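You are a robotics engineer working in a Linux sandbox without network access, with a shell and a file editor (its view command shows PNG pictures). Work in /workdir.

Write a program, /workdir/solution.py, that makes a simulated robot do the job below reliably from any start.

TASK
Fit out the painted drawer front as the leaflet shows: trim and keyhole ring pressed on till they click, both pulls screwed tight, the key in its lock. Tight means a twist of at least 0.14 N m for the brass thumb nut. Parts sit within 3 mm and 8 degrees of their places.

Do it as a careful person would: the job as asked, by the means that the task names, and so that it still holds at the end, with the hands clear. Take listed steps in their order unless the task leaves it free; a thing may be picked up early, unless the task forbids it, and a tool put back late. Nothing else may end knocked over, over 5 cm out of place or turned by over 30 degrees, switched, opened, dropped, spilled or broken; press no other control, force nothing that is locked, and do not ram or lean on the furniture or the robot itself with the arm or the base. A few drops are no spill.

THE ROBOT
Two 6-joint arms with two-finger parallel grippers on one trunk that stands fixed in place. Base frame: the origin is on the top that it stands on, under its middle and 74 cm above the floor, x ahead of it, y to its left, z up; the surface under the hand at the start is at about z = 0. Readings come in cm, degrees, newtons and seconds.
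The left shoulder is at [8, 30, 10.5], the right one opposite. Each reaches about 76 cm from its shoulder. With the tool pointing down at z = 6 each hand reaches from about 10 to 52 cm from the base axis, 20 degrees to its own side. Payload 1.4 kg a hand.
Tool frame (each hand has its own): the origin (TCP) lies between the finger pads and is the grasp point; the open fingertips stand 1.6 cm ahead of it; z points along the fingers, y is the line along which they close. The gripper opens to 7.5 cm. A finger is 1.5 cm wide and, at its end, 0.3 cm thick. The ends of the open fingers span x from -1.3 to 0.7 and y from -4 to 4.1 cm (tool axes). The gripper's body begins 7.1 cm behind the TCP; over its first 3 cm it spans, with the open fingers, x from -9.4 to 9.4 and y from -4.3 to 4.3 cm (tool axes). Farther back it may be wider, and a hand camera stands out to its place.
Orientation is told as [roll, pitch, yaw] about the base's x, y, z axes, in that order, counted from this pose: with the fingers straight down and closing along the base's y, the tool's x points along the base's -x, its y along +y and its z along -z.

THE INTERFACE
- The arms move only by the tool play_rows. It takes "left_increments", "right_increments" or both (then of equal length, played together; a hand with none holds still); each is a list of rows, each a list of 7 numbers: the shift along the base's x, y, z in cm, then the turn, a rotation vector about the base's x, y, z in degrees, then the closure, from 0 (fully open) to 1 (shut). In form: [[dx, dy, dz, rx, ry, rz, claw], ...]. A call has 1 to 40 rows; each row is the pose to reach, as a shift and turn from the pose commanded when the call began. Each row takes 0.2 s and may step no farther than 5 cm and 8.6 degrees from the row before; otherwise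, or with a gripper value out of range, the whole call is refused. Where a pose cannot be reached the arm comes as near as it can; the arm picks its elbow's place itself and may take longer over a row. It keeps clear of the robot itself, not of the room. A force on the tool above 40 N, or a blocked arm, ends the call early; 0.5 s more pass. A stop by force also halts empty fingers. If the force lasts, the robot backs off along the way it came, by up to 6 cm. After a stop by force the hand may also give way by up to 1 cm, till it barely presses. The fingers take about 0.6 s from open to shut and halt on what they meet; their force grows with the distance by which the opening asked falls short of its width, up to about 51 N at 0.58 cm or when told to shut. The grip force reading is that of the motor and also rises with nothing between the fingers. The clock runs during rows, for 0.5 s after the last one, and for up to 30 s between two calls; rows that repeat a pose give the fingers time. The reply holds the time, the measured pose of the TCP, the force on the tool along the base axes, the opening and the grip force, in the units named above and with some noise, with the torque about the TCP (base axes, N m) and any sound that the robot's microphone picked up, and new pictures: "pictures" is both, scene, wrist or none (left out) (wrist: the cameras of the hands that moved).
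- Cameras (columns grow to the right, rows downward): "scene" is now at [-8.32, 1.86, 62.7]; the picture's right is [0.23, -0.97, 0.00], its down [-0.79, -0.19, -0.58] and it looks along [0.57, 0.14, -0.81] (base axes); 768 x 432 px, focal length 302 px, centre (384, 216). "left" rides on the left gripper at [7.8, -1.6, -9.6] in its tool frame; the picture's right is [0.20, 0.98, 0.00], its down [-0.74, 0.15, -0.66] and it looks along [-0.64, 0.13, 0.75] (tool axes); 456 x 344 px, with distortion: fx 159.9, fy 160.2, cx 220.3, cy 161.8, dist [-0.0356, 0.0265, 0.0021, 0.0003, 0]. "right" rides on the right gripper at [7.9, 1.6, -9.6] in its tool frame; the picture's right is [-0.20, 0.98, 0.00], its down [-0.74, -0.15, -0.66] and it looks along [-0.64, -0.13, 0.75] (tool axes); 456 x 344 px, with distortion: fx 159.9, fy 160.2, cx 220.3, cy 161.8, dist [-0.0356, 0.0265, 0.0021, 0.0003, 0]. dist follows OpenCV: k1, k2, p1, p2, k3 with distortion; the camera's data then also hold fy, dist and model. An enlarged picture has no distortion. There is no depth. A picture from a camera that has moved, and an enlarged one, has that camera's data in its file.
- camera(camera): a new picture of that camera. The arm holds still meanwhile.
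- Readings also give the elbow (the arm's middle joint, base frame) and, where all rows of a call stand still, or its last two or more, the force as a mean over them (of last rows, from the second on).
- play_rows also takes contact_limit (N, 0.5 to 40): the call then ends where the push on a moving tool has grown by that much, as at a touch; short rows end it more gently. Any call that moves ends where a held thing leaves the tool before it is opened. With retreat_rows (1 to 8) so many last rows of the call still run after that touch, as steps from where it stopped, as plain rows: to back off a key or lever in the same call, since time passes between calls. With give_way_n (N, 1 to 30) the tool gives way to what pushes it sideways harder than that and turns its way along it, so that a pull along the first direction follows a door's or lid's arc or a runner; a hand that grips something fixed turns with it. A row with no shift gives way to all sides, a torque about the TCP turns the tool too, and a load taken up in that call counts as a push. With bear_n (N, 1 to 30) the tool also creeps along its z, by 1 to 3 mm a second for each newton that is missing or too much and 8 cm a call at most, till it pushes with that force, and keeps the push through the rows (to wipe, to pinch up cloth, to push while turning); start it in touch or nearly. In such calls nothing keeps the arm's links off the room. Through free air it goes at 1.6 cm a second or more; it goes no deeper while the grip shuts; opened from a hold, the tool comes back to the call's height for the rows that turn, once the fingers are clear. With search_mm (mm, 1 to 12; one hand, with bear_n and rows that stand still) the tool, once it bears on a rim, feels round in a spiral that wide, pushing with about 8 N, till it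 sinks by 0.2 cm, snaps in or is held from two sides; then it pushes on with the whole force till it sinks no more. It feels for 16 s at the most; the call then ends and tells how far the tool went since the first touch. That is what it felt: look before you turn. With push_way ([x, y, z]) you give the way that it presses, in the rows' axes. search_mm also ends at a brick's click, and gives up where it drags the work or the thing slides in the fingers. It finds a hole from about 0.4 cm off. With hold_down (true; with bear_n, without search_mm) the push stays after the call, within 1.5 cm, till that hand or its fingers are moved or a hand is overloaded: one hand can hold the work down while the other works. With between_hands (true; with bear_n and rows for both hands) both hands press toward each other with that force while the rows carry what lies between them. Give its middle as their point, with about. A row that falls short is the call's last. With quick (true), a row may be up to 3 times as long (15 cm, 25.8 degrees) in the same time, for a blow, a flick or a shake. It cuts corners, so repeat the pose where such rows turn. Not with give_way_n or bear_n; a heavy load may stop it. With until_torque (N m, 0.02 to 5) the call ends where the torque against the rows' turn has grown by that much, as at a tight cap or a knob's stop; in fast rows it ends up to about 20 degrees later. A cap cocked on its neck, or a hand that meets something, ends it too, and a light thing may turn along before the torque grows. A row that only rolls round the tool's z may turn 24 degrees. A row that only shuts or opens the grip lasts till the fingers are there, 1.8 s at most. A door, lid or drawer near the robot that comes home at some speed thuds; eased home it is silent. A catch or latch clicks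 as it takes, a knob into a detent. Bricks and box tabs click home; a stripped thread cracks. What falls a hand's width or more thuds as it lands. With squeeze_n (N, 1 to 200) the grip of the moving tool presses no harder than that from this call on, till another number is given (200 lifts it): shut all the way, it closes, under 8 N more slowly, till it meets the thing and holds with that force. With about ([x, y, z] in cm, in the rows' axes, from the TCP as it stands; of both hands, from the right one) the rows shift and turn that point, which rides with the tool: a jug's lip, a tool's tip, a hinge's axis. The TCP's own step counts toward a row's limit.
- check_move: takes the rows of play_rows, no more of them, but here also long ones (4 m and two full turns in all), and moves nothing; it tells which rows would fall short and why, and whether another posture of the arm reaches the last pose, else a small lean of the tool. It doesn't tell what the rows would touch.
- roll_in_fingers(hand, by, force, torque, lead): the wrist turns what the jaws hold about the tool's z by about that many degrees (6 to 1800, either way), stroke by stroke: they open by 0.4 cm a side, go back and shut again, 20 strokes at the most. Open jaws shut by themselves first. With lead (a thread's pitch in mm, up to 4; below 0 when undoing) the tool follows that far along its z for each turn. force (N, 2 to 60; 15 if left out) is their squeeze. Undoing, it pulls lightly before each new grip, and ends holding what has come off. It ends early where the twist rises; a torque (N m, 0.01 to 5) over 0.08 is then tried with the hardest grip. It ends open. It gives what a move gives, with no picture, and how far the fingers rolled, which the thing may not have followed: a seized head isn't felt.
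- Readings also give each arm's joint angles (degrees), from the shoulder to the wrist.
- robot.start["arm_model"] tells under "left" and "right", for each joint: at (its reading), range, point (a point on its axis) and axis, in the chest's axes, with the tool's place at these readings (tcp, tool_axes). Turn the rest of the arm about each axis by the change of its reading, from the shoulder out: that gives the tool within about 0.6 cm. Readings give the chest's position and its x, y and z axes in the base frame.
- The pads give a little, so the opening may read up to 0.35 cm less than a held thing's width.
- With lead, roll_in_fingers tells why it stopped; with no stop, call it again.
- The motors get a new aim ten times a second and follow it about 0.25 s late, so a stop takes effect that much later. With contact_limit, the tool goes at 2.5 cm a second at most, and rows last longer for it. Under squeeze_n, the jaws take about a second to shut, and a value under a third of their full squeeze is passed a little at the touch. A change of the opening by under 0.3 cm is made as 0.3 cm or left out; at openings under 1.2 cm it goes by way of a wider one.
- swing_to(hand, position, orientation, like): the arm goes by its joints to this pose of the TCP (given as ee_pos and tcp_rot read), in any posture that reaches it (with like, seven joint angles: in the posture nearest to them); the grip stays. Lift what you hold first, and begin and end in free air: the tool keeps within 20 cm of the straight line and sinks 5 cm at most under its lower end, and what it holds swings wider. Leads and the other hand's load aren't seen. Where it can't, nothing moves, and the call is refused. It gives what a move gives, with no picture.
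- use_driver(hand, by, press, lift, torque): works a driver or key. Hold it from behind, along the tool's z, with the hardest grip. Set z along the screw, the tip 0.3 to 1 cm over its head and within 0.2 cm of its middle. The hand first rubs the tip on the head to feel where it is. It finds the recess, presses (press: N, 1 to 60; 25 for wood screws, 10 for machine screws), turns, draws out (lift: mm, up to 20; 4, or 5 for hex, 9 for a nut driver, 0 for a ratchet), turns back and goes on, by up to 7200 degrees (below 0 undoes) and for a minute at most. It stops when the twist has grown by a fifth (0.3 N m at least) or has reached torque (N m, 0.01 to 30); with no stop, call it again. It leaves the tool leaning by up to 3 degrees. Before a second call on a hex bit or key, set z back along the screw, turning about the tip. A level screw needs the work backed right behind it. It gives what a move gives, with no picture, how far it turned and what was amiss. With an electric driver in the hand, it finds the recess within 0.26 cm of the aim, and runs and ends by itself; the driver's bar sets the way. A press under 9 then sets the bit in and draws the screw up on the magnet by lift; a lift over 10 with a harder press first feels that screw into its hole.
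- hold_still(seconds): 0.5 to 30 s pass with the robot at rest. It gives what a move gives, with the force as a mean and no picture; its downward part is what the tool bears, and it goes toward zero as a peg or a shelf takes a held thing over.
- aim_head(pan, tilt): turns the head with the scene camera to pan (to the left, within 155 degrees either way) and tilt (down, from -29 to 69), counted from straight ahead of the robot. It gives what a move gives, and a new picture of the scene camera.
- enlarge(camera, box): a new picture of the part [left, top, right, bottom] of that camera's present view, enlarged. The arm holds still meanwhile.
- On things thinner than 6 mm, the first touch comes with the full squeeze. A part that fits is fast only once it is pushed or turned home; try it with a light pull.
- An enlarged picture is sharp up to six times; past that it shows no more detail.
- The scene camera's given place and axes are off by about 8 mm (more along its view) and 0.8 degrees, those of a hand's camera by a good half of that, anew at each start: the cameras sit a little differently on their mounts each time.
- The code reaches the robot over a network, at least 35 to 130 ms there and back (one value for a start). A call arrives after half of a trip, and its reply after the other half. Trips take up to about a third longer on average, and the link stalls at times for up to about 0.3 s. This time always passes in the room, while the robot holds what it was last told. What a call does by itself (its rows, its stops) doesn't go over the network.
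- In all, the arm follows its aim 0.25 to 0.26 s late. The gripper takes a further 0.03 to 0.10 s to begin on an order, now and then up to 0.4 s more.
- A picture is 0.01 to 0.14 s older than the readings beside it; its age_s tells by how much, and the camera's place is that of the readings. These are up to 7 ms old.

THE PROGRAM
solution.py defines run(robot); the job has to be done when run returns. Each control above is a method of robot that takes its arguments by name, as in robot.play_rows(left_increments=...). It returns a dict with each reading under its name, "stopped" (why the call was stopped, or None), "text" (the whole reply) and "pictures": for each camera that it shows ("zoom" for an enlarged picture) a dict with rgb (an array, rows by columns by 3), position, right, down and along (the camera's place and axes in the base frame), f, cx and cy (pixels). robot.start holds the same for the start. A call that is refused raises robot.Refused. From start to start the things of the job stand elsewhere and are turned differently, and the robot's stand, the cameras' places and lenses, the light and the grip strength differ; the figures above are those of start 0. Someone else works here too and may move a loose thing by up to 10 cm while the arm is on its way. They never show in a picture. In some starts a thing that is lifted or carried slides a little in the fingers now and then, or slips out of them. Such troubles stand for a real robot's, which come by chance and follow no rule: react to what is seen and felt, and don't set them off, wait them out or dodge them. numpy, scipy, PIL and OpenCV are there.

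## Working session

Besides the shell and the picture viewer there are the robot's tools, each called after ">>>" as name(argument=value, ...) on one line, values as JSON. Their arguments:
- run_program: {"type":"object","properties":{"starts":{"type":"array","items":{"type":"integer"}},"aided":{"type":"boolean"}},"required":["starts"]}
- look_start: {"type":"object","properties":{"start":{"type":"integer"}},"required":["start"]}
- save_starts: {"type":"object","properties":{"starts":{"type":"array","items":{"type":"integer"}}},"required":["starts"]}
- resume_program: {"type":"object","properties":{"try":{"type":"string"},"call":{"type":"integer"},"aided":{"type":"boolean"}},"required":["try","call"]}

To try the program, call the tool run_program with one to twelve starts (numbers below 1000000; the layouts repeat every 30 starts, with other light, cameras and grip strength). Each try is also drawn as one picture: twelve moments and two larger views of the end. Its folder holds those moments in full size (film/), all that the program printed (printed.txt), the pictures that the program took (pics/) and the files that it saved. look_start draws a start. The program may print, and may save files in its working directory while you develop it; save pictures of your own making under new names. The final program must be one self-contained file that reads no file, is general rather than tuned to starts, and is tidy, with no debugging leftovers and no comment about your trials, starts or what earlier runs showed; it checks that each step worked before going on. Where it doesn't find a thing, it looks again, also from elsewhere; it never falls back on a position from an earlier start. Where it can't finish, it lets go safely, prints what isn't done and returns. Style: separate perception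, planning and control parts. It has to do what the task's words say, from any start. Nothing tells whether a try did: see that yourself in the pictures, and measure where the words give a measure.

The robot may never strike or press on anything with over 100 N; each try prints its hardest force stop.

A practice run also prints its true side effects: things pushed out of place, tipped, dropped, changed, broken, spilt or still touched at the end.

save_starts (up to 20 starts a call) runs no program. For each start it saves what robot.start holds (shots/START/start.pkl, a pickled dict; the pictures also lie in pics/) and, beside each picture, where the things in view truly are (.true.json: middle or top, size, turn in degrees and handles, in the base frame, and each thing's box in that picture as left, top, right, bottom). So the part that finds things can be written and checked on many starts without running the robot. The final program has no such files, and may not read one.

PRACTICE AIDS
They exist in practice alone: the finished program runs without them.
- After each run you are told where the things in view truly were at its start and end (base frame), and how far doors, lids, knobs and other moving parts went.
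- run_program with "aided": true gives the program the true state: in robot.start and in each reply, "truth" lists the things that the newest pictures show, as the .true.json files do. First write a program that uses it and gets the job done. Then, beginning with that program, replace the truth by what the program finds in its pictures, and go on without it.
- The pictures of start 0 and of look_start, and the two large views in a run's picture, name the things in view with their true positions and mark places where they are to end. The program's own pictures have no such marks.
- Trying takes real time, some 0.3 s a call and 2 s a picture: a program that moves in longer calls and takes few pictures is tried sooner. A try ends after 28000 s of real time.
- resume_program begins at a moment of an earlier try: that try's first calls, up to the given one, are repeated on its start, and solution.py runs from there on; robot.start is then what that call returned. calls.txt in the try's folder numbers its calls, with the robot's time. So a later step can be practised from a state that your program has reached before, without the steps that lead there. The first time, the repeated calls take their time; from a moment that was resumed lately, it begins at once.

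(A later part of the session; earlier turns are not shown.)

```bash
cd /workdir; cat src/p70*.py src/p90*.py
```

```text
class Arm:
    """One arm with its gripper and camera. Poses and steps are given in the kit frame."""
    ROW_SHIFT, ROW_TURN, ROW_JOINTS = 3.0, 7.0, 5.0
    STIFFNESS = 7.0

    def __init__(self, link, side):
        self.link, self.side = link, side
        chest = make_pose(np.transpose(link.start["chest axes"]), link.start["chest position"])
        self.linkage = Linkage(link.start["arm_model"][side], link.base @ chest)
        self.errors = ArmErrors(self.linkage, self.angles())
        self.reading = self.read_pose(link.start)
        picture = link.start["pictures"][side]
        self.lens = view_of(picture, np.eye(4))
        self.mount = self.given_mount = inverse(self.reading) @ link.base @ camera_pose(picture)
        self.opening = min(self.gap(), OPEN_GAP)
        self.aim = self.reading[:3, 3]    # where the tool would be read if it touched nothing

    def read(self, name):
        return self.link.readings[f"{self.side}_{name}"]

    def read_pose(self, readings):
        axes = Rotation.from_euler("xyz", readings[f"{self.side}_tcp_rot"], degrees=True).as_matrix() @ FINGERS_DOWN
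        return self.link.base @ make_pose(axes, readings[f"{self.side}_ee_pos"])

    def angles(self):
        return np.array(self.read("joint angles"))[JOINTS]

    def gap(self):
        return self.read("finger_gap")

    def push(self):
        """The force with which the tool bears down."""
        return self.read("contact_force")[2]

    def twist(self):
        """The torque with which the tool is kept from turning clockwise."""
        return self.read("moment")[2]

    def strain(self):
        """How far the command lies beyond what the tool touches."""
        return self.aim - self.reading[:3, 3]

    def pose(self):
        """Where the tool is believed to be."""
        return self.errors.correction(self.angles()) @ self.reading

    def play(self, steps, openings=None, free=False, **options):
        """Plays steps from the commanded pose as rows, which may end free of any touch; tells why they were stopped."""
        to_base = self.link.base[:3, :3]
        openings = [self.opening] * len(steps) if openings is None else openings
        rows = [np.r_[step[:3] @ to_base, step[3:] @ to_base, np.clip(1 - opening / OPEN_GAP, 0, 1)].tolist()
                for step, opening in zip(steps, openings)]
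        reply = self.link.call("play_rows", **{f"{self.side}_increments": rows}, **options)
        self.reading, self.opening = self.read_pose(reply), openings[-1]
        self.errors.follow(self.angles())
        self.aim = self.reading[:3, 3] if free or reply["stopped"] else self.aim + steps[-1][:3]
        return reply["stopped"]

    def move(self, steps, openings=None, **options):
        stopped = self.play(steps, openings, **options)
        if stopped:
            raise Setback(stopped)

    def line(self, step, pace):
        """The rows that make up a straight step."""
        share = max(np.linalg.norm(step[:3]) / self.ROW_SHIFT, np.linalg.norm(step[3:]) / self.ROW_TURN) / pace
        count = int(np.clip(np.ceil(share), 1, 32))
        return [step * (row + 1) / count for row in range(count)]

    def shift(self, step, pace, free=False):
        self.move(self.line(step, pace), free=free)

    def rise(self, height, pace=0.4, free=True):
        self.shift(height * UPWARD, pace, free)

    def step_to(self, pose):
        return step_between(self.reading, self.errors.reading_for(pose))

    def glide(self, pose, pace=0.4, tolerance=np.inf):
        """Moves through free air along a straight line, and makes up for what the arm then lacks."""
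        for _ in range(3):
            self.shift(self.step_to(pose), pace, free=True)
            if np.linalg.norm(self.step_to(pose)[:3]) < tolerance:
                break

    def alight(self, pose):
        """Comes down on the pose from above, so that the joints' friction always holds the arm back alike."""
        step = self.step_to(pose)
        self.move(self.line(step + 0.9 * UPWARD, 0.3) + [step + height * UPWARD for height in (0.9, 0.6, 0.3, 0)], free=True)

    def swing(self, waypoints):
        """Moves through free air by the joints, through the given sets of angles."""
        poses = [self.linkage.pose(self.angles())]
        for start, end in zip([self.angles(), *waypoints], waypoints):
            for count in itertools.count(int(np.ceil(np.abs(end - start).max() / self.ROW_JOINTS))):
                leg = [self.linkage.pose(angles) for angles in np.linspace(start, end, count + 1)]
                steps = np.reshape([step_between(a, b) for a, b in zip(leg, leg[1:])], (-1, 2, 3))
                if np.all(np.linalg.norm(steps, axis=2) <= [self.ROW_SHIFT, self.ROW_TURN]):
                    break
            poses += leg[1:]
        for first in range(0, len(poses) - 1, 40):
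            self.move([step_between(poses[first], pose) for pose in poses[first + 1:first + 41]], free=True)

    def roll(self, poses, opening, **options):
        """Goes to the first pose, sets the fingers there and turns through the others."""
        steps = [self.step_to(pose) for pose in poses]
        self.move([steps[0]] * 2 + steps, [self.opening] + [opening] * (len(steps) + 1), **options)

    def follow(self, poses):
        """Moves the command on as from the first of the poses to the others, wherever the tool has got to."""
        self.move([step_between(poses[0], pose) for pose in poses[1:]])

    def set_gap(self, opening):
        self.play([np.zeros(6)] * 2, [opening] * 2)

    def press(self, force):
        """Bears down harder step by step, up to the force or until something clicks."""
        for _ in range(12):
            lacking, depth = force - self.push(), -self.strain()[2]
            if self.link.clicked or lacking < 1.5 or depth > 7:
                break
            stiffness = max(self.STIFFNESS, self.push() / max(depth, 0.5))
            self.play([-min(lacking, 7) / stiffness * share * UPWARD for share in (0.5, 1)])

    def wriggle(self, depth):
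        """Goes down in small circles, so that a snug fit finds its way."""
        shares = np.linspace(0, 1, 13)[1:]
        circles = 0.35 * np.minimum(1, 3 * np.sin(np.pi * shares)) * np.exp(4j * np.pi * shares)
        self.play([np.array([point.real, point.imag, -depth * share, 0, 0, 0]) for point, share in zip(circles, shares)])

    def feel_for_hole(self, force=8):
        """Rubs what is held over a rim until it sinks."""
        self.play([np.zeros(6)] * 4, bear_n=force, search_mm=4, push_way=[0, 0, -1])
        self.aim = self.reading[:3, 3] - Z_AXIS * np.clip(self.push(), 0, 2 * force) / self.STIFFNESS

    def relieve(self):
        """Takes the command back to where the tool is."""
        if np.linalg.norm(self.strain()) > 0.2:
            self.shift(np.r_[-self.strain(), 0, 0, 0], 0.4, free=True)

    def view(self, points=None):
        """A picture of all that the camera sees, or an enlarged one of some points."""
        low, high = np.zeros(2), self.lens.size
        if points is not None:
            first, last = self.lens.window(apply(inverse(self.pose() @ self.mount), points), 12)
            extent = high * max(1 / 6, *((last - first) / high))
            low = np.clip((first + last - extent) / 2, 0, high - extent)
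            high = low + extent
        picture = self.link.picture(self.side, low, high)
        self.reading = self.link.base @ camera_pose(picture) @ inverse(self.given_mount)
        return view_of(picture, self.pose() @ self.mount)

    def detailed_view(self):
        view = self.link.mosaic(self.side, self.lens, np.zeros(2, int), self.lens.size, 2)
        view.pose = self.pose() @ self.mount
        return view

    def gripper(self):
        return gripper_shape(self.gap()), self.pose()

    def locate(self, views, scenery, in_front):
        """Corrects the believed pose, and the views' poses, by fitting the fixed things to the views."""
        believed, doubt = self.pose(), self.errors.doubt()
        carry = carried_to(-believed[:3, 3])
        width = 2.5 * max(view.focal for view in views) * (np.sqrt(np.trace(doubt[:3, :3])) / 18 + 0.002)
        fit = fit_shape(views, scenery, np.eye(4), carry @ doubt @ carry.T, width, in_front=in_front, enough=0.55, tries=4)
        if fit.match < 0.4:
            return False
        back = np.linalg.inv(carry)
        self.errors.learn(step_between(believed, inverse(fit.pose) @ believed), back @ fit.covariance @ back.T)
        for view in views:
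            view.pose = inverse(fit.pose) @ view.pose
        return True

    def calibrate(self, scenery):
        """Finds where the camera sits by fitting the fingers to a picture of them."""
        tool, fingers = self.pose(), Shape(finger_pieces(self.gap()))
        view = self.view(apply(tool, fingers.points[fingers.points[:, 2] > -2] * 1.2))
        view.pose = self.mount
        doubt = spread(np.array([0.5, 0.5, 0.8]), 0.4, self.mount[:3, :3], self.mount[:3, 3])
        fit = fit_shape([view], fingers, np.eye(4), doubt, 30, [(scenery, inverse(tool))], enough=1, tries=20)
        if fit.match > 0.5:
            self.mount = inverse(fit.pose) @ self.mount
        return fit.match > 0.5


# ======================================================================================
# The job
# ======================================================================================

class Unfinished(Exception):
    """A step can't be done."""


class Job:
    ATTEMPTS = 14
    SEARCH_PLACES = [np.array([x, s * y, SHEET_LEVEL]) for ring in
                     (((17, 41), (2, 42), (-12, 36), (15, 28)), ((21, 12), (0, 12), (-13, 12))) for s in SIGNS for x, y in ring]

    def __init__(self, robot):
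        link = Link(robot)
        self.head, self.bench = Head(link), Bench()
        link.base = inverse(self.head.find_kit())
        left, right = Arm(link, "left"), Arm(link, "right")
        mast = (*apply(link.base, [(0, 0, 0), (-3, 0, 60)]), 3.0)
        self.hands = {arm.side: Hand(arm, self.bench, [mast, *other.linkage.limbs(PARKED)])
                      for arm, other in ((left, right), (right, left))}

    def use(self, side):
        """Parks the other hand, and makes this one ready."""
        for other in self.hands.keys() - {side}:
            self.hands[other].park()
        if not self.hands[side].calibrated:
            self.hands[side].calibrate()
        return self.hands[side]

    # ---- finding parts

    def search_from_above(self):
        bodies = []
        for hand in self.hands.values():
            hand.park()
            bodies += [(limbs_shape(hand.arm.linkage.limbs(hand.arm.angles())), np.eye(4)), hand.arm.gripper()]
        wide, enlarged = self.head.overview(self.bench.scenery(), bodies)
        self.bench.leaflet = self.bench.leaflet or moved(leaflet_pieces(), find_leaflet(wide))
        known = list(self.bench.parts)
        self.bench.clutter = survey(self.bench, enlarged, bodies).clutter()
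        for part in set(self.bench.parts) - set(known):
            part.quality = min(part.quality, SURE_QUALITY - 0.01)

    def search_near(self, place):
        ways = {side: hand.space().vantage(place[None], (0, 0, 12), range(-90, 91, 30)) for side, hand in self.hands.items()}
        side = min(ways, key=lambda side: ways[side][0] + self.hands[side].parked)
        if np.isfinite(ways[side][0]):
            hand = self.use(side)
            hand.arm.opening = OPEN_GAP
            hand.hover(ways[side][1])
            hand.look()
            hand.search()

    def searches(self):
        """Ways to look for a part: with the head, then with a hand, first near where one has gone missing."""
        for _ in range(3):
            yield self.search_from_above
            missed = self.bench.refuted[-1:]
            for place in sorted(self.SEARCH_PLACES, key=lambda place: np.linalg.norm(place - missed) if missed else 0):
                yield functools.partial(self.search_near, place)
            yield self.bench.expect_key

    def take_stock(self):
        """Looks round once, until all the parts are known, so that no hand comes down on one."""
        for search in itertools.islice(self.searches(), len(self.SEARCH_PLACES) + 1):
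            if all(len(self.bench.loose(kind)) == len(self.bench.free_seats(kind)) for kind in LEAFLET_ORDER):
                break
            try:
                search()
            except Setback as setback:
                print(f"Setback: {setback}")

    def find(self, kind, searches):
        """The loose part to take next: one that is in the way on the board, else the one that was seen best."""
        while not self.bench.loose(kind):
            search = next(searches, None)
            if search is None:
                raise Unfinished(f"no {kind.name} is to be found")
            search()
        return max(self.bench.loose(kind), key=lambda part: part.quality + within(part.middle(), BOARD_OUTLINE))

    # ---- fitting parts

    def plan(self, part):
        part.pose = self.bench.relief([part]).unsunk(part.kind.shape, part.pose)
        spaces = {side: hand.space([part]) for side, hand in self.hands.items()}
        planner = MovePlanner(part.kind, self.bench.free_seats(part.kind), spaces)
        move = planner.best(part.pose, {side: hand.arm.pose() for side, hand in self.hands.items()})
        if not np.isfinite(move.cost):
            self.bench.refute(part)
            raise Setback(f"the {part.kind.name} can't be taken where it lies")
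        return move

    def approach(self, part):
        """Brings a hand over the part until a close look bears out the plan; gives the part as seen, and the plan."""
        move = self.plan(part)
        for looks_left in (3, 2, 1, 0):
            hand = self.use(move.side)
            hand.arm.opening = move.width + part.kind.play
            hand.hover(move.tool(), 5)
            if looks_left:
                part = hand.examine(part)
                before, move = move, self.plan(part)
                if move.resembles(before):
                    break
        return part, move

    def carry(self, part):
        """Takes the part to a seat, or to a stop on its way there; tells whether it is fitted."""
        part, move = self.approach(part)
        hand = self.hands[move.side]
        hand.take(part, move)
        if move.seat is None:
            hand.put_down(move.goal)
            return False
        part = NutTurner(hand, move.seat).run() if part.kind.fixing == "screw" else hand.fit(move.goal)
        part.pose, part.seat = move.goal, move.seat
        return True

    def recover(self):
        for hand in self.hands.values():
            fallen = None if hand.parked else hand.back_off()
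            if fallen is not None:
                self.bench.refuted.append(fallen * [1, 1, 0] + 5 * Z_AXIS)
                self.search_near(fallen * [1, 1, 0])

    def fit_one(self, kind):
        searches, upset = self.searches(), False
        for _ in range(self.ATTEMPTS):
            try:
                if upset:
                    self.recover()
                upset = False
                if self.carry(self.find(kind, searches)):
                    return
            except Setback as setback:
                print(f"Setback: {setback}")
                upset = True
        raise Unfinished(f"a {kind.name} couldn't be fitted")

    def withdraw(self):
        for hand in self.hands.values():
            for _ in range(3):
                try:
                    if hand.held or hand.arm.gap() < 3:
                        hand.back_off()
                    hand.park()
                    break
                except Setback as setback:
                    print(f"Setback: {setback}")

    def run(self):
        try:
            self.take_stock()
            for kind in LEAFLET_ORDER:
                while self.bench.free_seats(kind):
                    self.fit_one(kind)
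            print("The drawer front is fitted out.")
        except Unfinished as reason:
            missing = [f"{len(self.bench.free_seats(kind))} x {kind.name}" for kind in LEAFLET_ORDER if self.bench.free_seats(kind)]
            print(f"Stopped, as {reason}. Not fitted: {', '.join(missing)}.")
        self.withdraw()


def run(robot):
    try:
        job = Job(robot)
    except Setback as reason:
        print(f"Nothing is fitted, as {reason}.")
    else:
        job.run()
```

```bash
cd /workdir; cat src/p80*.py
```

```text
# ======================================================================================
# Control: taking, placing and fastening parts, watched by the hand's camera
# ======================================================================================

class Hand:
    PRESSES = {"click": 31, "insert": 22, "lay": 0}
    FINGERTIP_PRESS = 34

    def __init__(self, arm, bench, others):
        self.arm, self.bench, self.others = arm, bench, others
        self.parked = self.calibrated = self.located = False
        self.held = None     # the part in the fingers
        self.grip = None     # its pose in the tool's frame
        self.first_grip = None    # the same, when it was taken or had last slid
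        self.width = None
        self.source = None   # where it was taken from

    def space(self, without=()):
        return Workspace(self.arm.errors, self.others, self.bench.relief(without), self.bench.clutter)

    def held_pose(self):
        return self.arm.pose() @ self.grip

    def tool_for(self, pose, height=0.0):
        """Where the tool is when the part that it holds is that high above the pose."""
        return raised(pose, height) @ inverse(self.grip)

    # ---- moving about

    def travel(self, angles):
        if np.isnan(angles).any():
            raise Setback("a place is out of reach")
        load = both_fingers(max(self.arm.opening, self.arm.gap()))
        if self.held:
            load = np.vstack([load, apply(self.grip, self.held.kind.shape.skin)])
        self.parked = False
        self.arm.swing(self.space().route(self.arm.angles(), angles, load))

    def hover(self, tool, height=0.0):
        self.travel(self.space().lifted(self.arm.errors.angles_for(tool), tool[2, 3] + height))

    def park(self):
        if not self.parked:
            self.travel(PARKED)
            self.parked = True

    # ---- looking

    def look(self, points=None):
        """Takes a wide picture and a close one of the points, and finds the tool's pose by them."""
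        views = [self.arm.view()]
        if points is not None:
            distances = np.linalg.norm((points - self.arm.pose()[:3, 3])[:, :2], axis=1)
            views.append(self.arm.view(points[distances < max(7, distances.min() + 3)]))
        carried = [(self.held.kind.shape, self.held_pose())] if self.held else []
        self.located = self.arm.locate(views, self.bench.scenery(), [*carried, self.arm.gripper()])
        return views

    def calibrate(self):
        """Finds where the camera sits, with the fingers over the bright board."""
        side = np.sign(self.arm.linkage.points[0, 1])
        for x, y in ((3, 14), (3, 6), (0, 18)):
            self.arm.opening = OPEN_GAP
            self.hover(self.space().vantage(np.array([(x, side * y, 0)]), (0, 0, 9), (0, 20, -20))[1])
            self.calibrated = self.arm.calibrate(self.bench.scenery()) or self.calibrated
            self.look()
            if self.calibrated and self.located:
                return
        raise Setback(f"the {self.arm.side} hand's camera doesn't make out the fingers and the board")

    def search(self, doubted=()):
        survey(self.bench, self.arm.detailed_view(), [self.arm.gripper()], doubted)

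    def measure(self, part):
        """The part as a close picture shows it, and that picture."""
        view = self.look(part.outline())[-1]
        finder = Finder(view, self.bench.scenery([part]), self.bench.relief([part]), [self.arm.gripper()])
        return finder.refitted(part), view

    def examine(self, part):
        """The loose part as it looks from close by; if it isn't as expected, it is sought round about."""
        seen, view = self.measure(part)
        too_long = part.kind.shape.radius > 10
        if seen.quality > (0.55 if too_long else SURE_QUALITY):
            part.pose, part.quality = seen.pose, seen.quality
            return part
        known, found = list(self.bench.parts), []
        if not too_long:
            survey(self.bench, view, [self.arm.gripper()], [part])
            found = [other for other in self.bench.loose(part.kind) if other not in known]
            if all(other.quality < 0.5 for other in found):
                self.search(found)
                found = [other for other in self.bench.loose(part.kind) if other not in known]
        best = max(found, key=lambda other: other.quality, default=part)
        if not found or best.quality < 0.5 - 0.07 * self.bench.doubts(best):
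            self.bench.refute(best)
            raise Setback(f"the {part.kind.name} isn't where it was seen")
        return best

    def watch(self, goal=None):
        """Measures anew where the tool is and how the part sits in it."""
        if not self.grips():
            raise Setback(f"the {self.held.kind.name} has left the fingers")
        shape = self.held.kind.shape
        views = self.look(np.vstack([apply(pose, shape.skin) for pose in (self.held_pose(), goal) if pose is not None]))
        steady = self.fit_grip(views, self.first_grip, 0.3, 1)
        slid = self.fit_grip(views, self.grip, 1, 5) if steady.match < 0.8 else steady
        if slid.match > max(steady.match + 0.12, 0.5):
            self.grip = self.first_grip = inverse(self.arm.pose()) @ slid.pose
        elif steady.match > 0.45:
            self.grip = inverse(self.arm.pose()) @ steady.pose

    def fit_grip(self, views, grip, looseness, tries):
        tool = self.arm.pose()
        slides = spread(np.array([0.3, 0.1, 0.3]), np.array([1.5, 5, 1.5]), tool[:3, :3], tool[:3, :3] @ (PAD - grip[:3, 3]))
        width = (0.15 + 0.35 * looseness) * views[-1].scale(apply(tool, PAD))
        return fit_shape(views, self.held.kind.shape, tool @ grip, looseness ** 2 * slides, width,
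                         [(self.bench.scenery(), np.eye(4))], [self.arm.gripper()], enough=0.75, tries=tries)

    # ---- taking and leaving

    def grips(self):
        return 0.6 * self.width < self.arm.gap() < self.width + 0.4

    def take(self, part, move):
        arm, grasp = self.arm, move.grasp
        part.pose, arm.opening = move.source, move.width + part.kind.play
        arm.glide(raised(move.tool(), 1.8))
        seen, _ = self.measure(part)
        if seen.quality < LEAST_QUALITY:
            raise Setback(f"the {part.kind.name} has moved")
        if seen.quality > 0.8 * part.quality:
            part.pose = seen.pose
        if np.linalg.norm(arm.step_to(part.pose @ grasp)[:2]) > 0.3:
            arm.glide(raised(part.pose @ grasp, 1.8))
        arm.glide(part.pose @ grasp, 0.2, 0.15)
        arm.set_gap(0)
        self.width = move.width
        if not self.grips():
            self.bench.refute(part)
            raise Setback(f"the fingers have missed the {part.kind.name}")
        self.bench.parts.remove(part)
        self.held, self.source = part, part.pose
        self.grip = self.first_grip = pinched(inverse(arm.pose()) @ part.pose, grasp)
        arm.rise(3.5)
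        self.watch()

    def let_go(self, pose):
        """Opens the fingers; the part is then taken to lie loose in this pose."""
        part = self.held
        self.arm.relieve()
        self.arm.set_gap(self.width + LEAVING_PLAY)
        part.pose, part.quality, self.held = pose, 1.0, None
        self.bench.parts.append(part)
        return part

    def put_down(self, goal):
        kind = self.held.kind
        self.hover(self.tool_for(goal), 3)
        self.watch(goal)
        self.arm.glide(self.tool_for(goal, 0.5), 0.3, 0.2)
        self.arm.shift(self.arm.step_to(self.tool_for(goal)), 0.1)
        self.let_go(toppled(kind, goal))
        self.arm.rise(3.5)

    def back_off(self):
        """Frees the hand after a setback: what it holds goes back where it came from. Tells where a part has fallen."""
        self.arm.relieve()
        source, self.source = self.source, None
        if self.held and source is not None and self.arm.gap() > 0.6 * self.width:
            self.arm.rise(2.5)
            self.width = self.arm.gap()
            return self.put_down(source)
        fallen, self.held = self.held and self.arm.pose()[:3, 3], None
        self.arm.set_gap(min(self.arm.gap() + 1, OPEN_GAP))
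        self.arm.rise(max(0, min(4, 8 - self.arm.pose()[2, 3])))
        return fallen

    # ---- fitting

    def hole_offsets(self, goal):
        holes = at_height(self.held.kind.holes, 0)
        return apply(self.held_pose(), holes) - apply(goal, holes)

    def align(self, goal):
        """Holds the part's holes just above their pegs, studs or barrel."""
        for tolerance in (0.07, 0.07, 0.08, 0.09, 0.1, 0.12, 0.14, 0.2):
            self.arm.alight(self.tool_for(goal, self.held.kind.entry + 0.35))
            self.watch(goal)
            if self.located and np.linalg.norm(self.hole_offsets(goal)[:, :2], axis=1).max() < tolerance:
                return
        raise Setback(f"the {self.held.kind.name} can't be lined up with its place")

    def sink(self, goal, depth):
        """Lowers the part straight down, to that depth below where it first meets its pegs, studs or barrel."""
        self.arm.rise(self.held.kind.entry - depth - self.hole_offsets(goal)[:, 2].mean(), 0.08, free=False)

    def engaged(self, goal):
        if not self.arm.link.clicked:
            self.watch(goal)
        entry = self.held.kind.entry
        return self.arm.link.clicked or self.hole_offsets(goal)[:, 2].max() < entry - min(0.6, entry / 2)

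    def heed_touch(self, goal):
        """A part that bears on a rim but seems to be above it is farther from the camera than it was thought to be."""
        excess = self.hole_offsets(goal)[:, 2].min() - self.held.kind.entry
        if excess > 0.12:
            ray = apply(self.held_pose(), (0, 0, 0)) - (self.arm.pose() @ self.arm.mount)[:3, 3]
            self.grip = self.first_grip = inverse(self.arm.pose()) @ shifted(self.held_pose(), -excess * ray / ray[2])

    def engage(self, goal):
        """Brings the part's holes onto their pegs, studs or barrel."""
        for _ in range(4):
            self.align(goal)
            self.sink(goal, 0.6)
            self.arm.wriggle(0.6)
            if self.engaged(goal):
                return
            self.arm.feel_for_hole()
            if self.engaged(goal):
                return
            self.heed_touch(goal)
            self.arm.relieve()
        raise Setback(f"the {self.held.kind.name} doesn't go on")

    def lies_at(self, part, goal):
        seen, _ = self.measure(part)
        step = step_between(goal, seen.pose)
        turn = np.linalg.norm(step[3:5] if part.kind.spins > 1 else step[3:])
        if seen.quality > LEAST_QUALITY:
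            part.pose = seen.pose
        return seen.quality > LEAST_QUALITY and np.linalg.norm(step[:3]) < 0.35 and turn < 7

    def press_with_fingertips(self, part, tool):
        """Presses on the top of a part that lies on its pegs, coming as the tool came with it."""
        top = part.outline()[:, 2].max()
        self.arm.opening = 0.58 * self.width
        self.arm.glide(raised(tool, top + 0.5 - apply(tool, FINGER_SAMPLES)[:, 2].min()), 0.3, 0.12)
        self.arm.press(self.FINGERTIP_PRESS)
        self.arm.relieve()
        self.arm.rise(2.5)

    def fit(self, goal):
        """Puts the part on, presses it home if it needs that, and checks that it sits there."""
        arm, kind = self.arm, self.held.kind
        arm.link.clicked = False
        self.hover(self.tool_for(goal), kind.entry + 2)
        self.watch(goal)
        self.engage(goal)
        if kind.fixing != "click":
            arm.rise(min(0, kind.drop - self.hole_offsets(goal)[:, 2].mean() - arm.strain()[2]), 0.1, free=False)
        arm.press(self.PRESSES[kind.fixing])
        tool = self.tool_for(goal)
        part = self.let_go(goal)
        arm.rise(3.5)
        in_place = self.lies_at(part, goal)
        if kind.fixing == "click" and not arm.link.clicked and np.linalg.norm(step_between(goal, part.pose)[:2]) < 0.5:
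            self.press_with_fingertips(part, tool)
            in_place = self.lies_at(part, goal)
        if not (arm.link.clicked if kind.fixing == "click" else in_place):
            raise Setback(f"the {kind.name} doesn't sit in its place")
        return part


class NutTurner:
    """Screws the nut that a hand holds onto a stud, stroke by stroke, and tightens it."""
    RETURN_GAP, SQUEEZE = 3.4, 0.15
    FIRM, TIGHT = 0.08, 0.19

    def __init__(self, hand, seat):
        self.hand, self.arm, self.seat, self.centre = hand, hand.arm, seat, seat[:3, 3]
        self.nut, self.width = hand.held, hand.arm.gap()
        self.start, self.span = hand.space().stroke(self.tool_at(NUT.entry), self.centre)
        self.idle = None    # what the joints' friction reads as while the nut runs freely

    def tool_at(self, height, axes=FINGERS_DOWN):
        """The tool round a nut that is that high above its seat, clear of the plate's boss."""
        return make_pose(axes, self.centre + Z_AXIS * (max(height + 0.3, 0.45) + 0.4) - axes @ PAD)

    def tool_round_nut(self):
        return self.tool_at(self.nut.pose[2, 3] - self.centre[2], self.start[:3, :3])

    def arc(self, tool, first, last, stride):
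        """The tool's poses from one clockwise turn about the stud to another."""
        turns = np.linspace(first, last, int(np.ceil(abs(last - first) / stride)) + 1)[:38]
        return [turned_about(tool, self.centre, -turn) for turn in turns]

    def turn(self):
        """How far the tool has come from the start of the stroke."""
        return (yaw_of(self.start) - yaw_of(self.arm.pose()) + 40) % 360 - 40

    def caught(self):
        """Tries by a light pull whether the thread has taken."""
        self.arm.relieve()
        before = self.arm.reading[2, 3]
        self.arm.rise(0.8, 0.1, free=False)
        held_back = self.arm.reading[2, 3] - before < 0.4
        self.arm.relieve()
        return held_back

    def set_on(self):
        hand, arm = self.hand, self.arm
        for _ in range(3):
            tool, span = hand.space().stroke(hand.tool_for(self.seat, NUT.entry), self.centre)
            goal = raised(tool @ hand.grip, -NUT.entry)
            hand.hover(tool, 2)
            hand.watch(goal)
            hand.align(goal)
            hand.sink(goal, 0.55)
            arm.follow(self.arc(arm.pose(), 0, span, 8))
            self.idle = np.clip(arm.twist(), 0.02, 0.13)
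            if self.caught():
                hand.let_go(raised(self.seat, NUT.drop))
                return
            arm.rise(1.5)
        raise Setback("the thumb nut doesn't take its thread")

    def height(self):
        """How high the nut still stands above its seat."""
        views = self.hand.look(self.nut.outline())
        fit = fit_shape(views, NUT.shape, self.nut.pose, spread(np.array([0.03, 0.03, 0.2]), 0.3), 14,
                        [(self.hand.bench.scenery([self.nut]), np.eye(4))], [self.arm.gripper()], enough=0.6, tries=4)
        if fit.match < 0.35:
            raise Setback("the thumb nut has come off its stud")
        height = fit.pose[2, 3] - self.centre[2]
        self.nut.pose = raised(self.seat, height)
        return height

    def tighten(self, tool):
        """Makes a stroke with the full grip, a little at a time; tells whether the nut has become tight."""
        self.arm.roll([tool], self.RETURN_GAP, free=True)
        self.arm.set_gap(0)
        turn, twists = 0, [0]
        while turn < self.span and sum(twist > self.FIRM for twist in twists) < 8:
            stride = min(10 if twists[-1] > self.FIRM else 24, self.span - turn)
            self.arm.follow(self.arc(tool, turn, turn + stride, 8))
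            turn += stride
            twists.append(self.arm.twist() - self.idle)
            if min(twists[-2:]) > self.TIGHT or twists[-1] > self.TIGHT + 0.08:
                return True
        return False

    def go_back(self):
        """Opens the fingers, brings them to the start of the stroke and tells how high the nut stands."""
        self.arm.set_gap(self.RETURN_GAP)
        self.arm.roll(self.arc(self.tool_round_nut(), self.turn(), 0, 24), self.RETURN_GAP, quick=True, free=True)
        return self.height()

    def run(self):
        self.set_on()
        heights = [self.go_back()]
        while np.mean(heights[-2:]) > 0.14 and (len(heights) < 4 or heights[-4] - heights[-1] > 0.05):
            self.arm.roll(self.arc(self.tool_round_nut(), 0, self.span, 18), self.width - self.SQUEEZE, quick=True)
            heights.append(self.go_back())
        for _ in range(16):
            if self.tighten(self.tool_round_nut()):
                break
            self.go_back()
        else:
            print("A thumb nut slips in the fingers before it is tight.")
        self.arm.set_gap(self.RETURN_GAP)
        self.arm.rise(3.5)
        if self.height() > 0.3:
            raise Setback("the thumb nut has jammed on its way down")
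        return self.nut
```

```bash
cd /workdir; cat src/p60*.py src/p50*.py
```

```text
# ======================================================================================
# Planning: clearance, routes and grasps
# ======================================================================================

def finger_samples():
    """Points on the faces of the finger on the +y side, with the jaws shut."""
    sections = np.array([FINGER_TIP, FINGER_WAIST, FINGER_ROOT])
    sections[0, :, 2] = FINGERTIP
    sections = np.vstack([np.linspace(sections[0], sections[1], 8), np.linspace(sections[1], sections[2], 4)[1:]])
    return np.vstack([np.linspace(section[:2], section[2:], 5).reshape(-1, 3) for section in sections])


def housing_samples():
    """Points on the gripper's carriages, its motors and its camera."""
    def grid(*ranges):
        return np.array(list(itertools.product(*(np.linspace(*r) for r in ranges))))
    motors = np.vstack([at_height(circle(3.2, (-4.4, 0), 8), z) for z in (-11, -15, -19)])
    return np.vstack([grid((-8, 0.7, 5), (-5.5, 5.5, 7), (-7, -7, 1)), grid((2, 9.4, 5), (-3, 3, 4), (-11, -8.2, 2)), motors])


FINGER_SAMPLES, HOUSING_SAMPLES = finger_samples(), housing_samples()
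PAD = np.array([-0.05, 0, FINGERTIP - 0.4])
LEAVING_PLAY = 0.8


def both_fingers(gap):
    finger = FINGER_SAMPLES + [0, gap / 2, 0]
    return np.vstack([finger, finger * [1, -1, 1]])


def tool_axes(yaw, lean=0.0):
    """The fingers turned about z from straight down, and leaning about the line along which they close."""
    return rotation(yaw * Z_AXIS) @ rotation(lean * Y_AXIS) @ FINGERS_DOWN


def distance_to_segment(points, start, end):
    run = end - start
    share = np.clip(((points - start) * run).sum(axis=-1) / (run * run).sum(axis=-1), 0, 1)
    return np.linalg.norm(points - start - share[..., None] * run, axis=-1)


def shortfall(room, wanted, scale):
    return np.clip((wanted - room) / scale, 0, 1)


class Workspace:
    """Where one arm can hold its gripper, given the rest of the robot and the things on the table.

    The rest of the robot is a list of limbs (start, end, radius).
    """
    HOVER = 3.0

    def __init__(self, errors, others, relief, clutter):
        self.errors, self.linkage, self.others = errors, errors.linkage, others
        self.relief, self.clutter = relief, clutter

    def room_to_robot(self, poses, angles):
        points = carry_points(poses, np.vstack([HOUSING_SAMPLES[::2], both_fingers(4)[::40]]))
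        shoulders, elbows = (joint[..., None, :] for joint in self.linkage.upper_arms(angles))
        limbs = [(shoulders, elbows, LIMB_RADIUS), self.linkage.limbs(self.linkage.rest)[0], *self.others]
        return np.min([distance_to_segment(points, start, end).min(axis=-1) - radius for start, end, radius in limbs], axis=0)

    def costs(self, poses, gap):
        """How ill each pose suits the tool with that opening; infinite where it can't be taken."""
        costs = np.full(len(poses), np.inf)
        upright = np.flatnonzero((np.abs(poses[:, 2, 1]) < 0.52) & (poses[:, 2, 2] < -0.55))
        angles = self.errors.angles_for(poses[upright])
        above = self.errors.angles_for(make_pose(position=self.HOVER * Z_AXIS) @ poses[upright])
        slack = np.minimum(self.linkage.slack(angles), self.linkage.slack(above) + 2)
        reachable = np.flatnonzero(slack > 0)
        for some in np.array_split(reachable, len(reachable) // 500 + 1):
            costs[upright[some]] = self.prices(poses[upright[some]], angles[some], gap) + shortfall(slack[some], 6, 6)
        return costs

    def prices(self, poses, angles, gap):
        fingers, housing = carry_points(poses, both_fingers(gap)), carry_points(poses, HOUSING_SAMPLES)
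        finger_room, housing_room = self.relief.clearance(fingers), self.relief.clearance(housing, 1.05)
        robot_room = self.room_to_robot(poses, angles)
        lean = np.degrees(np.arccos(np.clip(-poses[:, 2, 2], -1, 1)))
        prices = (15 * shortfall(finger_room, 0.1, 0.1) + 30 * shortfall(finger_room, 0, 0.6)
                  + 3 * shortfall(self.relief.clearance(fingers, 0.15), 0.1, 0.1)
                  + shortfall(self.relief.clearance(fingers, 0.45), 0.1, 0.3)
                  + 10 * shortfall(housing_room, 1.2, 0.8) + 10 * shortfall(robot_room, 2.5, 2)
                  + 8 * shortfall(self.clutter.clearance(housing, 1.05), 1.5, 3)
                  + (lean / 20) ** 2 + 20 * np.abs(poses[:, 2, 1]) + 0.3 * (angles[:, 5] / 100) ** 2)
        return np.where((housing_room > 0) & (robot_room > 0), prices, np.inf)

    def vantage(self, places, aim, yaws):
        """The cost and the pose of the best way to have one of the places at the point `aim` of the tool's frame."""
        axes = [tool_axes(yaw, lean) for yaw in yaws for lean in range(-40, 41, 10)]
        poses = np.array([make_pose(turn, place - turn @ aim) for place in places for turn in axes])
        costs = self.costs(poses, OPEN_GAP) + np.repeat(0.1 * np.arange(len(places)), len(axes))
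        return costs.min(), poses[costs.argmin()]

    def stroke(self, tool, centre):
        """The first pose and the angle of the longest clockwise turn that the tool can make about an upright axis."""
        poses = np.array([turned_about(tool, centre, -turn) for turn in range(0, 720, 6)])
        angles = self.errors.angles_for(poses)
        free = (self.linkage.slack(angles) > 0) & (self.room_to_robot(poses, angles) > 2)
        longest = max(np.split(poses, np.flatnonzero(~free)), key=len)
        return longest[min(1, len(longest) - 1)], 6 * max(len(longest) - 2, 0)

    def lifted(self, angles, level):
        """The angles with the tool raised to the level, leaning outward as far as its reach demands."""
        pose = self.errors.true_pose(angles)
        if pose[2, 3] >= level:
            return angles
        hinge = self.linkage.chain(angles)[2][1]
        poses = np.array([nudged(pose, np.r_[0, 0, level - pose[2, 3], -lean * hinge]) for lean in range(0, 45, 3)])
        options = self.errors.angles_for(poses)
        slack = self.linkage.slack(options)
        if slack.max() < -2:
            return angles - [0, 1.2 * (level - pose[2, 3]), 0, 0, 0, 0]
        return options[np.argmax(np.minimum(slack, 0))]

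    def route(self, start, goal, load):
        """Sets of angles that lead up, across and down to the goal; the load is points that ride with the tool."""
        options = []
        for level in (-2, 2, 4, 6, 8, 10, 13, 16, 20):
            nodes = [self.lifted(start, level), self.lifted(goal, level)]
            poses = np.array([self.errors.true_pose(angles) for angles in np.linspace(*nodes, 24)])
            points = carry_points(poses, np.vstack([HOUSING_SAMPLES, load]))
            rooms = self.clutter.clearance(points, 1.05)
            wanted = min(1.5, rooms[0], rooms[-1])
            options.append((max(0, 1.5 - self.relief.clearance(points, 1.5).min()) + 0.3 * (wanted - min(wanted, rooms.min())), nodes))
            if options[-1][0] == 0:
                break
        return min(options, key=lambda option: option[0])[1] + [goal]


@dataclass
class Move:
    """One carry: a hand takes a part that lies at the source, with the grasp, and brings it to the goal."""
    side: str
    source: np.ndarray
    grasp: np.ndarray    # the tool's pose in the part's frame
    width: float
    goal: np.ndarray
    seat: np.ndarray     # None where the goal is only a stop for a new grasp
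    cost: float

    def tool(self):
        return self.source @ self.grasp

    def resembles(self, other):
        step = step_between(self.tool(), other.tool())
        return self.side == other.side and np.linalg.norm(step[:3]) < 1.2 and np.linalg.norm(step[3:]) < 17


def grasps_of(kind):
    """The tool's poses in the part's frame, the part's width between the fingers in each, and what each costs."""
    leans = np.arange(-172.5, 181, 7.5) if len(kind.rests) > 1 else np.arange(-45, 46, 7.5)
    grasps = []
    for point, yaws, width, cost in kind.pinches:
        for yaw, lean in itertools.product(yaws, leans):
            axes = tool_axes(yaw, lean)
            pose = make_pose(axes, point - axes @ PAD)
            if abs(lean) <= 45:
                pose = raised(pose, max(0, kind.floor - apply(pose, FINGER_SAMPLES)[:, 2].min()))
            grasps += [(pose, width, cost), (pose @ flat_pose(0, 0, -0.36), width, cost + 5)]
    return map(np.array, zip(*grasps))


def toppled(kind, pose):
    """How a part comes to rest that is let go in this pose: a round one falls flat if it leans only a little."""
    if abs(pose[2, 2]) < np.cos(np.radians(kind.rights + 1)):
        return pose
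    flat = make_pose(turn_onto(pose[:3, 2], np.sign(pose[2, 2]) * Z_AXIS) @ pose[:3, :3], pose[:3, 3])
    lowest = [apply(either, kind.shape.points)[:, 2].min() for either in (pose, flat)]
    return raised(flat, lowest[0] - lowest[1] - 0.1)


def pinched(grip, grasp):
    """The part's pose in the tool's frame, once the closing fingers have centred it and squared it up."""
    squared = make_pose(turn_onto(grip[:3, :3] @ grasp[:3, 1], Y_AXIS), PAD) @ shifted(grip, -PAD)
    return shifted(squared, -Y_AXIS * (squared @ grasp)[1, 3])


class MovePlanner:
    """Plans how a part gets to a seat: in one carry or, where no grasp suits both ends, by way of stops."""
    STOP_COST, DIRECT_ENOUGH = 7.0, 9.0

    def __init__(self, kind, seats, spaces):
        self.kind, self.spaces = kind, spaces
        self.grasps, self.widths, self.grasp_costs = grasps_of(kind)
        self.seats = [seat for seat in seats for _ in range(kind.symmetry)]
        self.goals = np.vstack([turns_of(seat, kind.symmetry) for seat in seats])
        self.seating = self.table(make_pose(position=kind.drop * Z_AXIS) @ self.goals, LEAVING_PLAY)
        if kind.fixing == "screw":
            self.seating += np.where(self.grasps[:, 2, 2] < -0.999, 0, np.inf)
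            for table, space in zip(self.seating, spaces.values()):
                spans = np.array([space.stroke(seat @ make_pose(FINGERS_DOWN, 2 * Z_AXIS), seat[:3, 3])[1] for seat in seats])
                table += np.repeat(np.where(spans > 90, 1000 / (spans + 1) - 4, np.inf), kind.symmetry)[:, None]
        unavoidable = (self.seating + self.grasp_costs).min(axis=(0, 2)).reshape(len(seats), -1).min(axis=1)
        self.seating -= np.repeat(np.nan_to_num(unavoidable, posinf=0), kind.symmetry)[:, None]

    def table(self, poses, play):
        """The cost for each arm of holding the part in each of the poses with each grasp."""
        costs = np.empty((len(self.spaces), len(poses), len(self.grasps)))
        for width in np.unique(self.widths):
            some = self.widths == width
            tools = (poses[:, None] @ self.grasps[some]).reshape(-1, 4, 4)
            for table, space in zip(costs, self.spaces.values()):
                table[:, some] = space.costs(tools, width + play).reshape(len(poses), -1)
        return costs

    def taking(self, pose):
        return self.table(turns_of(pose, self.kind.spins), self.kind.play) + self.grasp_costs

    def spots(self):
        """Free places in easy reach of the one arm, of the other and of both."""
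        spaces = list(self.spaces.values())
        spots = spaces[0].relief.flat_spots(min(self.kind.shape.radius, 6) + 1.8)
        spots = spots[spaces[0].clutter.height(spots, 6.0) == TABLE_LEVEL] if len(spots) else spots
        reaches = np.array([np.linalg.norm(spots[:, :2] - space.linkage.points[0, :2], axis=1) for space in spaces])
        chosen = []
        for misfit in (*np.abs(reaches - 33), *[reaches.max(axis=0) + np.maximum(36 - reaches.min(axis=0), 0)] * 2):
            apart = [spot for spot in spots[np.argsort(misfit)] if all(np.linalg.norm(spot - other) > 7 for other in chosen)]
            chosen += apart[:1]
        return chosen

    def lying(self, spot, yaw, tilt):
        axes, shape = rotation(yaw * Z_AXIS) @ rotation(tilt * Y_AXIS), self.kind.shape
        middle = axes @ (shape.low + shape.high) / 2
        return make_pose(axes, spot - [middle[0], middle[1], (shape.points @ axes[2]).min() - 0.1])

    def ways_to_stop(self):
        """Poses in which the part may come to rest, each with the poses in which to let it go."""
        kind, yaws = self.kind, range(0, 360, 30)
        for spot, tilt in itertools.product(self.spots(), kind.stops):
            if tilt % 180 == 0 and kind.spins > 1:
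                tilts = tilt + np.arange(-kind.rights, kind.rights + 1, 7.5)
                yield self.lying(spot, 0, tilt), np.array([self.lying(spot, *turn) for turn in itertools.product(yaws, tilts)])
            else:
                for pose in (self.lying(spot, yaw, tilt) for yaw in yaws):
                    yield pose, turns_of(pose, min(kind.symmetry, 2))

    def stopping(self):
        """Poses in which to let go on the way, and for each arm and grasp the cost of that and of all that follows."""
        stops = list(self.ways_to_stop())
        if not stops:
            return self.goals[:0], self.seating[:, :0]
        taking = np.array([self.taking(rest).min(axis=1) for rest, _ in stops])
        releases = np.vstack([poses for _, poses in stops])
        stop_of = np.repeat(np.arange(len(stops)), [len(poses) for _, poses in stops])
        topples = np.radians([abs(tilt_of(pose) - tilt_of(rest)) for rest, poses in stops for pose in poses])
        leaving = self.table(releases, LEAVING_PLAY) + self.STOP_COST + topples[:, None]
        onward = self.seating.min(axis=1)
        for _ in range(3):
            costs = leaving + (taking + onward).min(axis=(1, 2))[stop_of, None]
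            onward = np.minimum(onward, costs.min(axis=1))
        return releases, costs

    def best(self, pose, hands):
        """The first carry of the best way from this pose; `hands` tells by side where the tools are now."""
        sources = turns_of(pose, self.kind.spins)
        taking = self.taking(pose)
        for costs, side in zip(taking, self.spaces):
            changes = sources[:, None] @ self.grasps - hands[side]
            ways = np.linalg.norm(changes[..., :2, 3], axis=2)
            costs += 0.25 * np.linalg.norm(changes[..., :3, :3], axis=(2, 3)) + 0.02 * ways + 0.4 * np.minimum(ways, 2.5)
        changes = self.goals - pose
        swing = np.linalg.norm(changes[:, :3, 1], axis=1) * max(self.kind.shape.radius - 5, 0)
        goals, leaving = self.goals, self.seating + (0.5 * swing + 0.03 * np.linalg.norm(changes[:, :3, 3], axis=1))[:, None]
        if (taking.min(axis=1) + leaving.min(axis=1)).min() > self.DIRECT_ENOUGH:
            goals, leaving = np.vstack([goals, self.stopping[0]]), np.hstack([leaving, self.stopping[1]])
        totals = taking.min(axis=1) + leaving.min(axis=1)
        arm, grasp = np.unravel_index(totals.argmin(), totals.shape)
        goal = leaving[arm, :, grasp].argmin()
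        return Move(list(self.spaces)[arm], sources[taking[arm, :, grasp].argmin()], self.grasps[grasp], self.widths[grasp],
                    goals[goal], self.seats[goal] if goal < len(self.seats) else None, totals.min())


# ======================================================================================
# Planning: the arms' kinematics
# ======================================================================================

JOINTS = [0, 1, 3, 4, 5, 6]
JOINT_MARGIN = np.array([5, 5, 8, 3, 5, 4])
PARKED = np.array([-45.0, -10, 95, 70, 90, 0])
LIMB_RADIUS = 4.5


def signed_angle(axis, source, target):
    """The turn about the axis that takes the source direction nearest to the target; rows broadcast."""
    sine = (np.cross(source, target) * axis).sum(axis=-1)
    cosine = (source * target).sum(axis=-1) - (source * axis).sum(axis=-1) * (target * axis).sum(axis=-1)
    return np.degrees(np.arctan2(sine, cosine))


def turned(vectors, axis, angle):
    """The vectors turned about the axis; rows broadcast."""
    angle = np.radians(np.asarray(angle))[..., None]
    along = axis * (vectors * axis).sum(axis=-1, keepdims=True)
    return along + (vectors - along) * np.cos(angle) + np.cross(axis, vectors) * np.sin(angle)


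class Linkage:
    """One arm's six joints in the kit frame: a swivel, three parallel hinges, a wrist yaw and a roll."""

    def __init__(self, model, chest):
        self.rest = np.array(model["at"])[JOINTS]
        self.limits = np.array(model["range"])[JOINTS]
        self.points = apply(chest, np.array(model["point"])[JOINTS])
        self.axes = np.array([unit(axis) for axis in np.array(model["axis"])[JOINTS]]) @ chest[:3, :3].T
        self.tool = chest @ make_pose(Rotation.from_matrix(np.transpose(model["tool_axes"])).as_matrix(), model["tcp"])
        self.wrist = self.points[4] + self.axes[4] * ((self.points[5] - self.points[4]) @ self.axes[4])

    def chain(self, angles):
        """The tool's pose, and a point on and the direction of each joint's axis."""
        link, points, axes = np.eye(4), [], []
        for point, axis, change in zip(self.points, self.axes, angles - self.rest):
            points.append(apply(link, point))
            axes.append(link[:3, :3] @ axis)
            turn = rotation(axis * change)
            link = link @ make_pose(turn, point - turn @ point)
        return link @ self.tool, np.array(points), np.array(axes)

    def pose(self, angles):
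        return self.chain(angles)[0]

    def solve(self, poses):
        """The elbow-up joint angles for each pose; not a number where the arm is too short."""
        change = np.asarray(poses) @ inverse(self.tool)
        swivel, hinge, yaw, roll = self.axes[[0, 1, 4, 5]]
        foot, shoulder, elbow, cuff = self.points[:4]
        wrist = change[..., :3, :3] @ self.wrist + change[..., :3, 3] - foot
        first = signed_angle(swivel, np.cross(hinge, Z_AXIS), wrist)
        wrist, roll_now, yaw_now = (turned(v, swivel, -first) for v in (wrist, change[..., :3, :3] @ roll,
                                                                        change[..., :3, :3] @ yaw))
        pitch = signed_angle(hinge, np.cross(hinge, roll), np.cross(hinge, roll_now))
        span = wrist + foot - turned(self.wrist - cuff, hinge, pitch) - shoulder
        upper, lower = elbow - shoulder, cuff - elbow
        lengths = np.linalg.norm([upper, lower], axis=1)
        cosine = ((span ** 2).sum(axis=-1) - lengths @ lengths) / (2 * lengths.prod())
        third = np.degrees(np.arccos(np.where(np.abs(cosine) < 1, cosine, np.nan))) - signed_angle(hinge, upper, lower)
        second = signed_angle(hinge, upper + turned(lower, hinge, third), span)
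        yaw_axis = turned(yaw, hinge, pitch)
        fifth = signed_angle(yaw_axis, turned(roll, hinge, pitch), roll_now)
        sixth = signed_angle(roll_now, yaw_axis, yaw_now)
        angles = self.rest + np.stack([first, second, third, pitch - second - third, fifth, sixth], axis=-1)
        middle = self.limits.mean(axis=1)
        return (angles - middle + 180) % 360 - 180 + middle

    def slack(self, angles):
        """How many degrees the angles keep from the nearest limit; below zero where they can't be taken."""
        room = np.minimum(angles - self.limits[:, 0], self.limits[:, 1] - angles) - JOINT_MARGIN
        return np.nan_to_num(room, nan=-180).min(axis=-1)

    def limbs(self, angles):
        """The arm from its foot to its camera, as a list of (start, end, radius)."""
        tool, points, _ = self.chain(angles)
        nodes = [points[0] - 7 * Z_AXIS, points[0] + 7 * Z_AXIS, *points[2:4], *apply(tool, [(-4.4, 0, -11), (6, 0, -9.5)])]
        return [(start, end, LIMB_RADIUS) for start, end in zip(nodes, nodes[1:])]

    def upper_arms(self, angles):
        """The shoulder and the elbow at each set of angles."""
        foot, shoulder, elbow = self.points[:3]
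        change = angles - self.rest
        elbow = shoulder + turned(elbow - shoulder, self.axes[1], change[..., 1])
        return [foot + turned(point - foot, self.axes[0], change[..., 0]) for point in (shoulder, elbow)]
```

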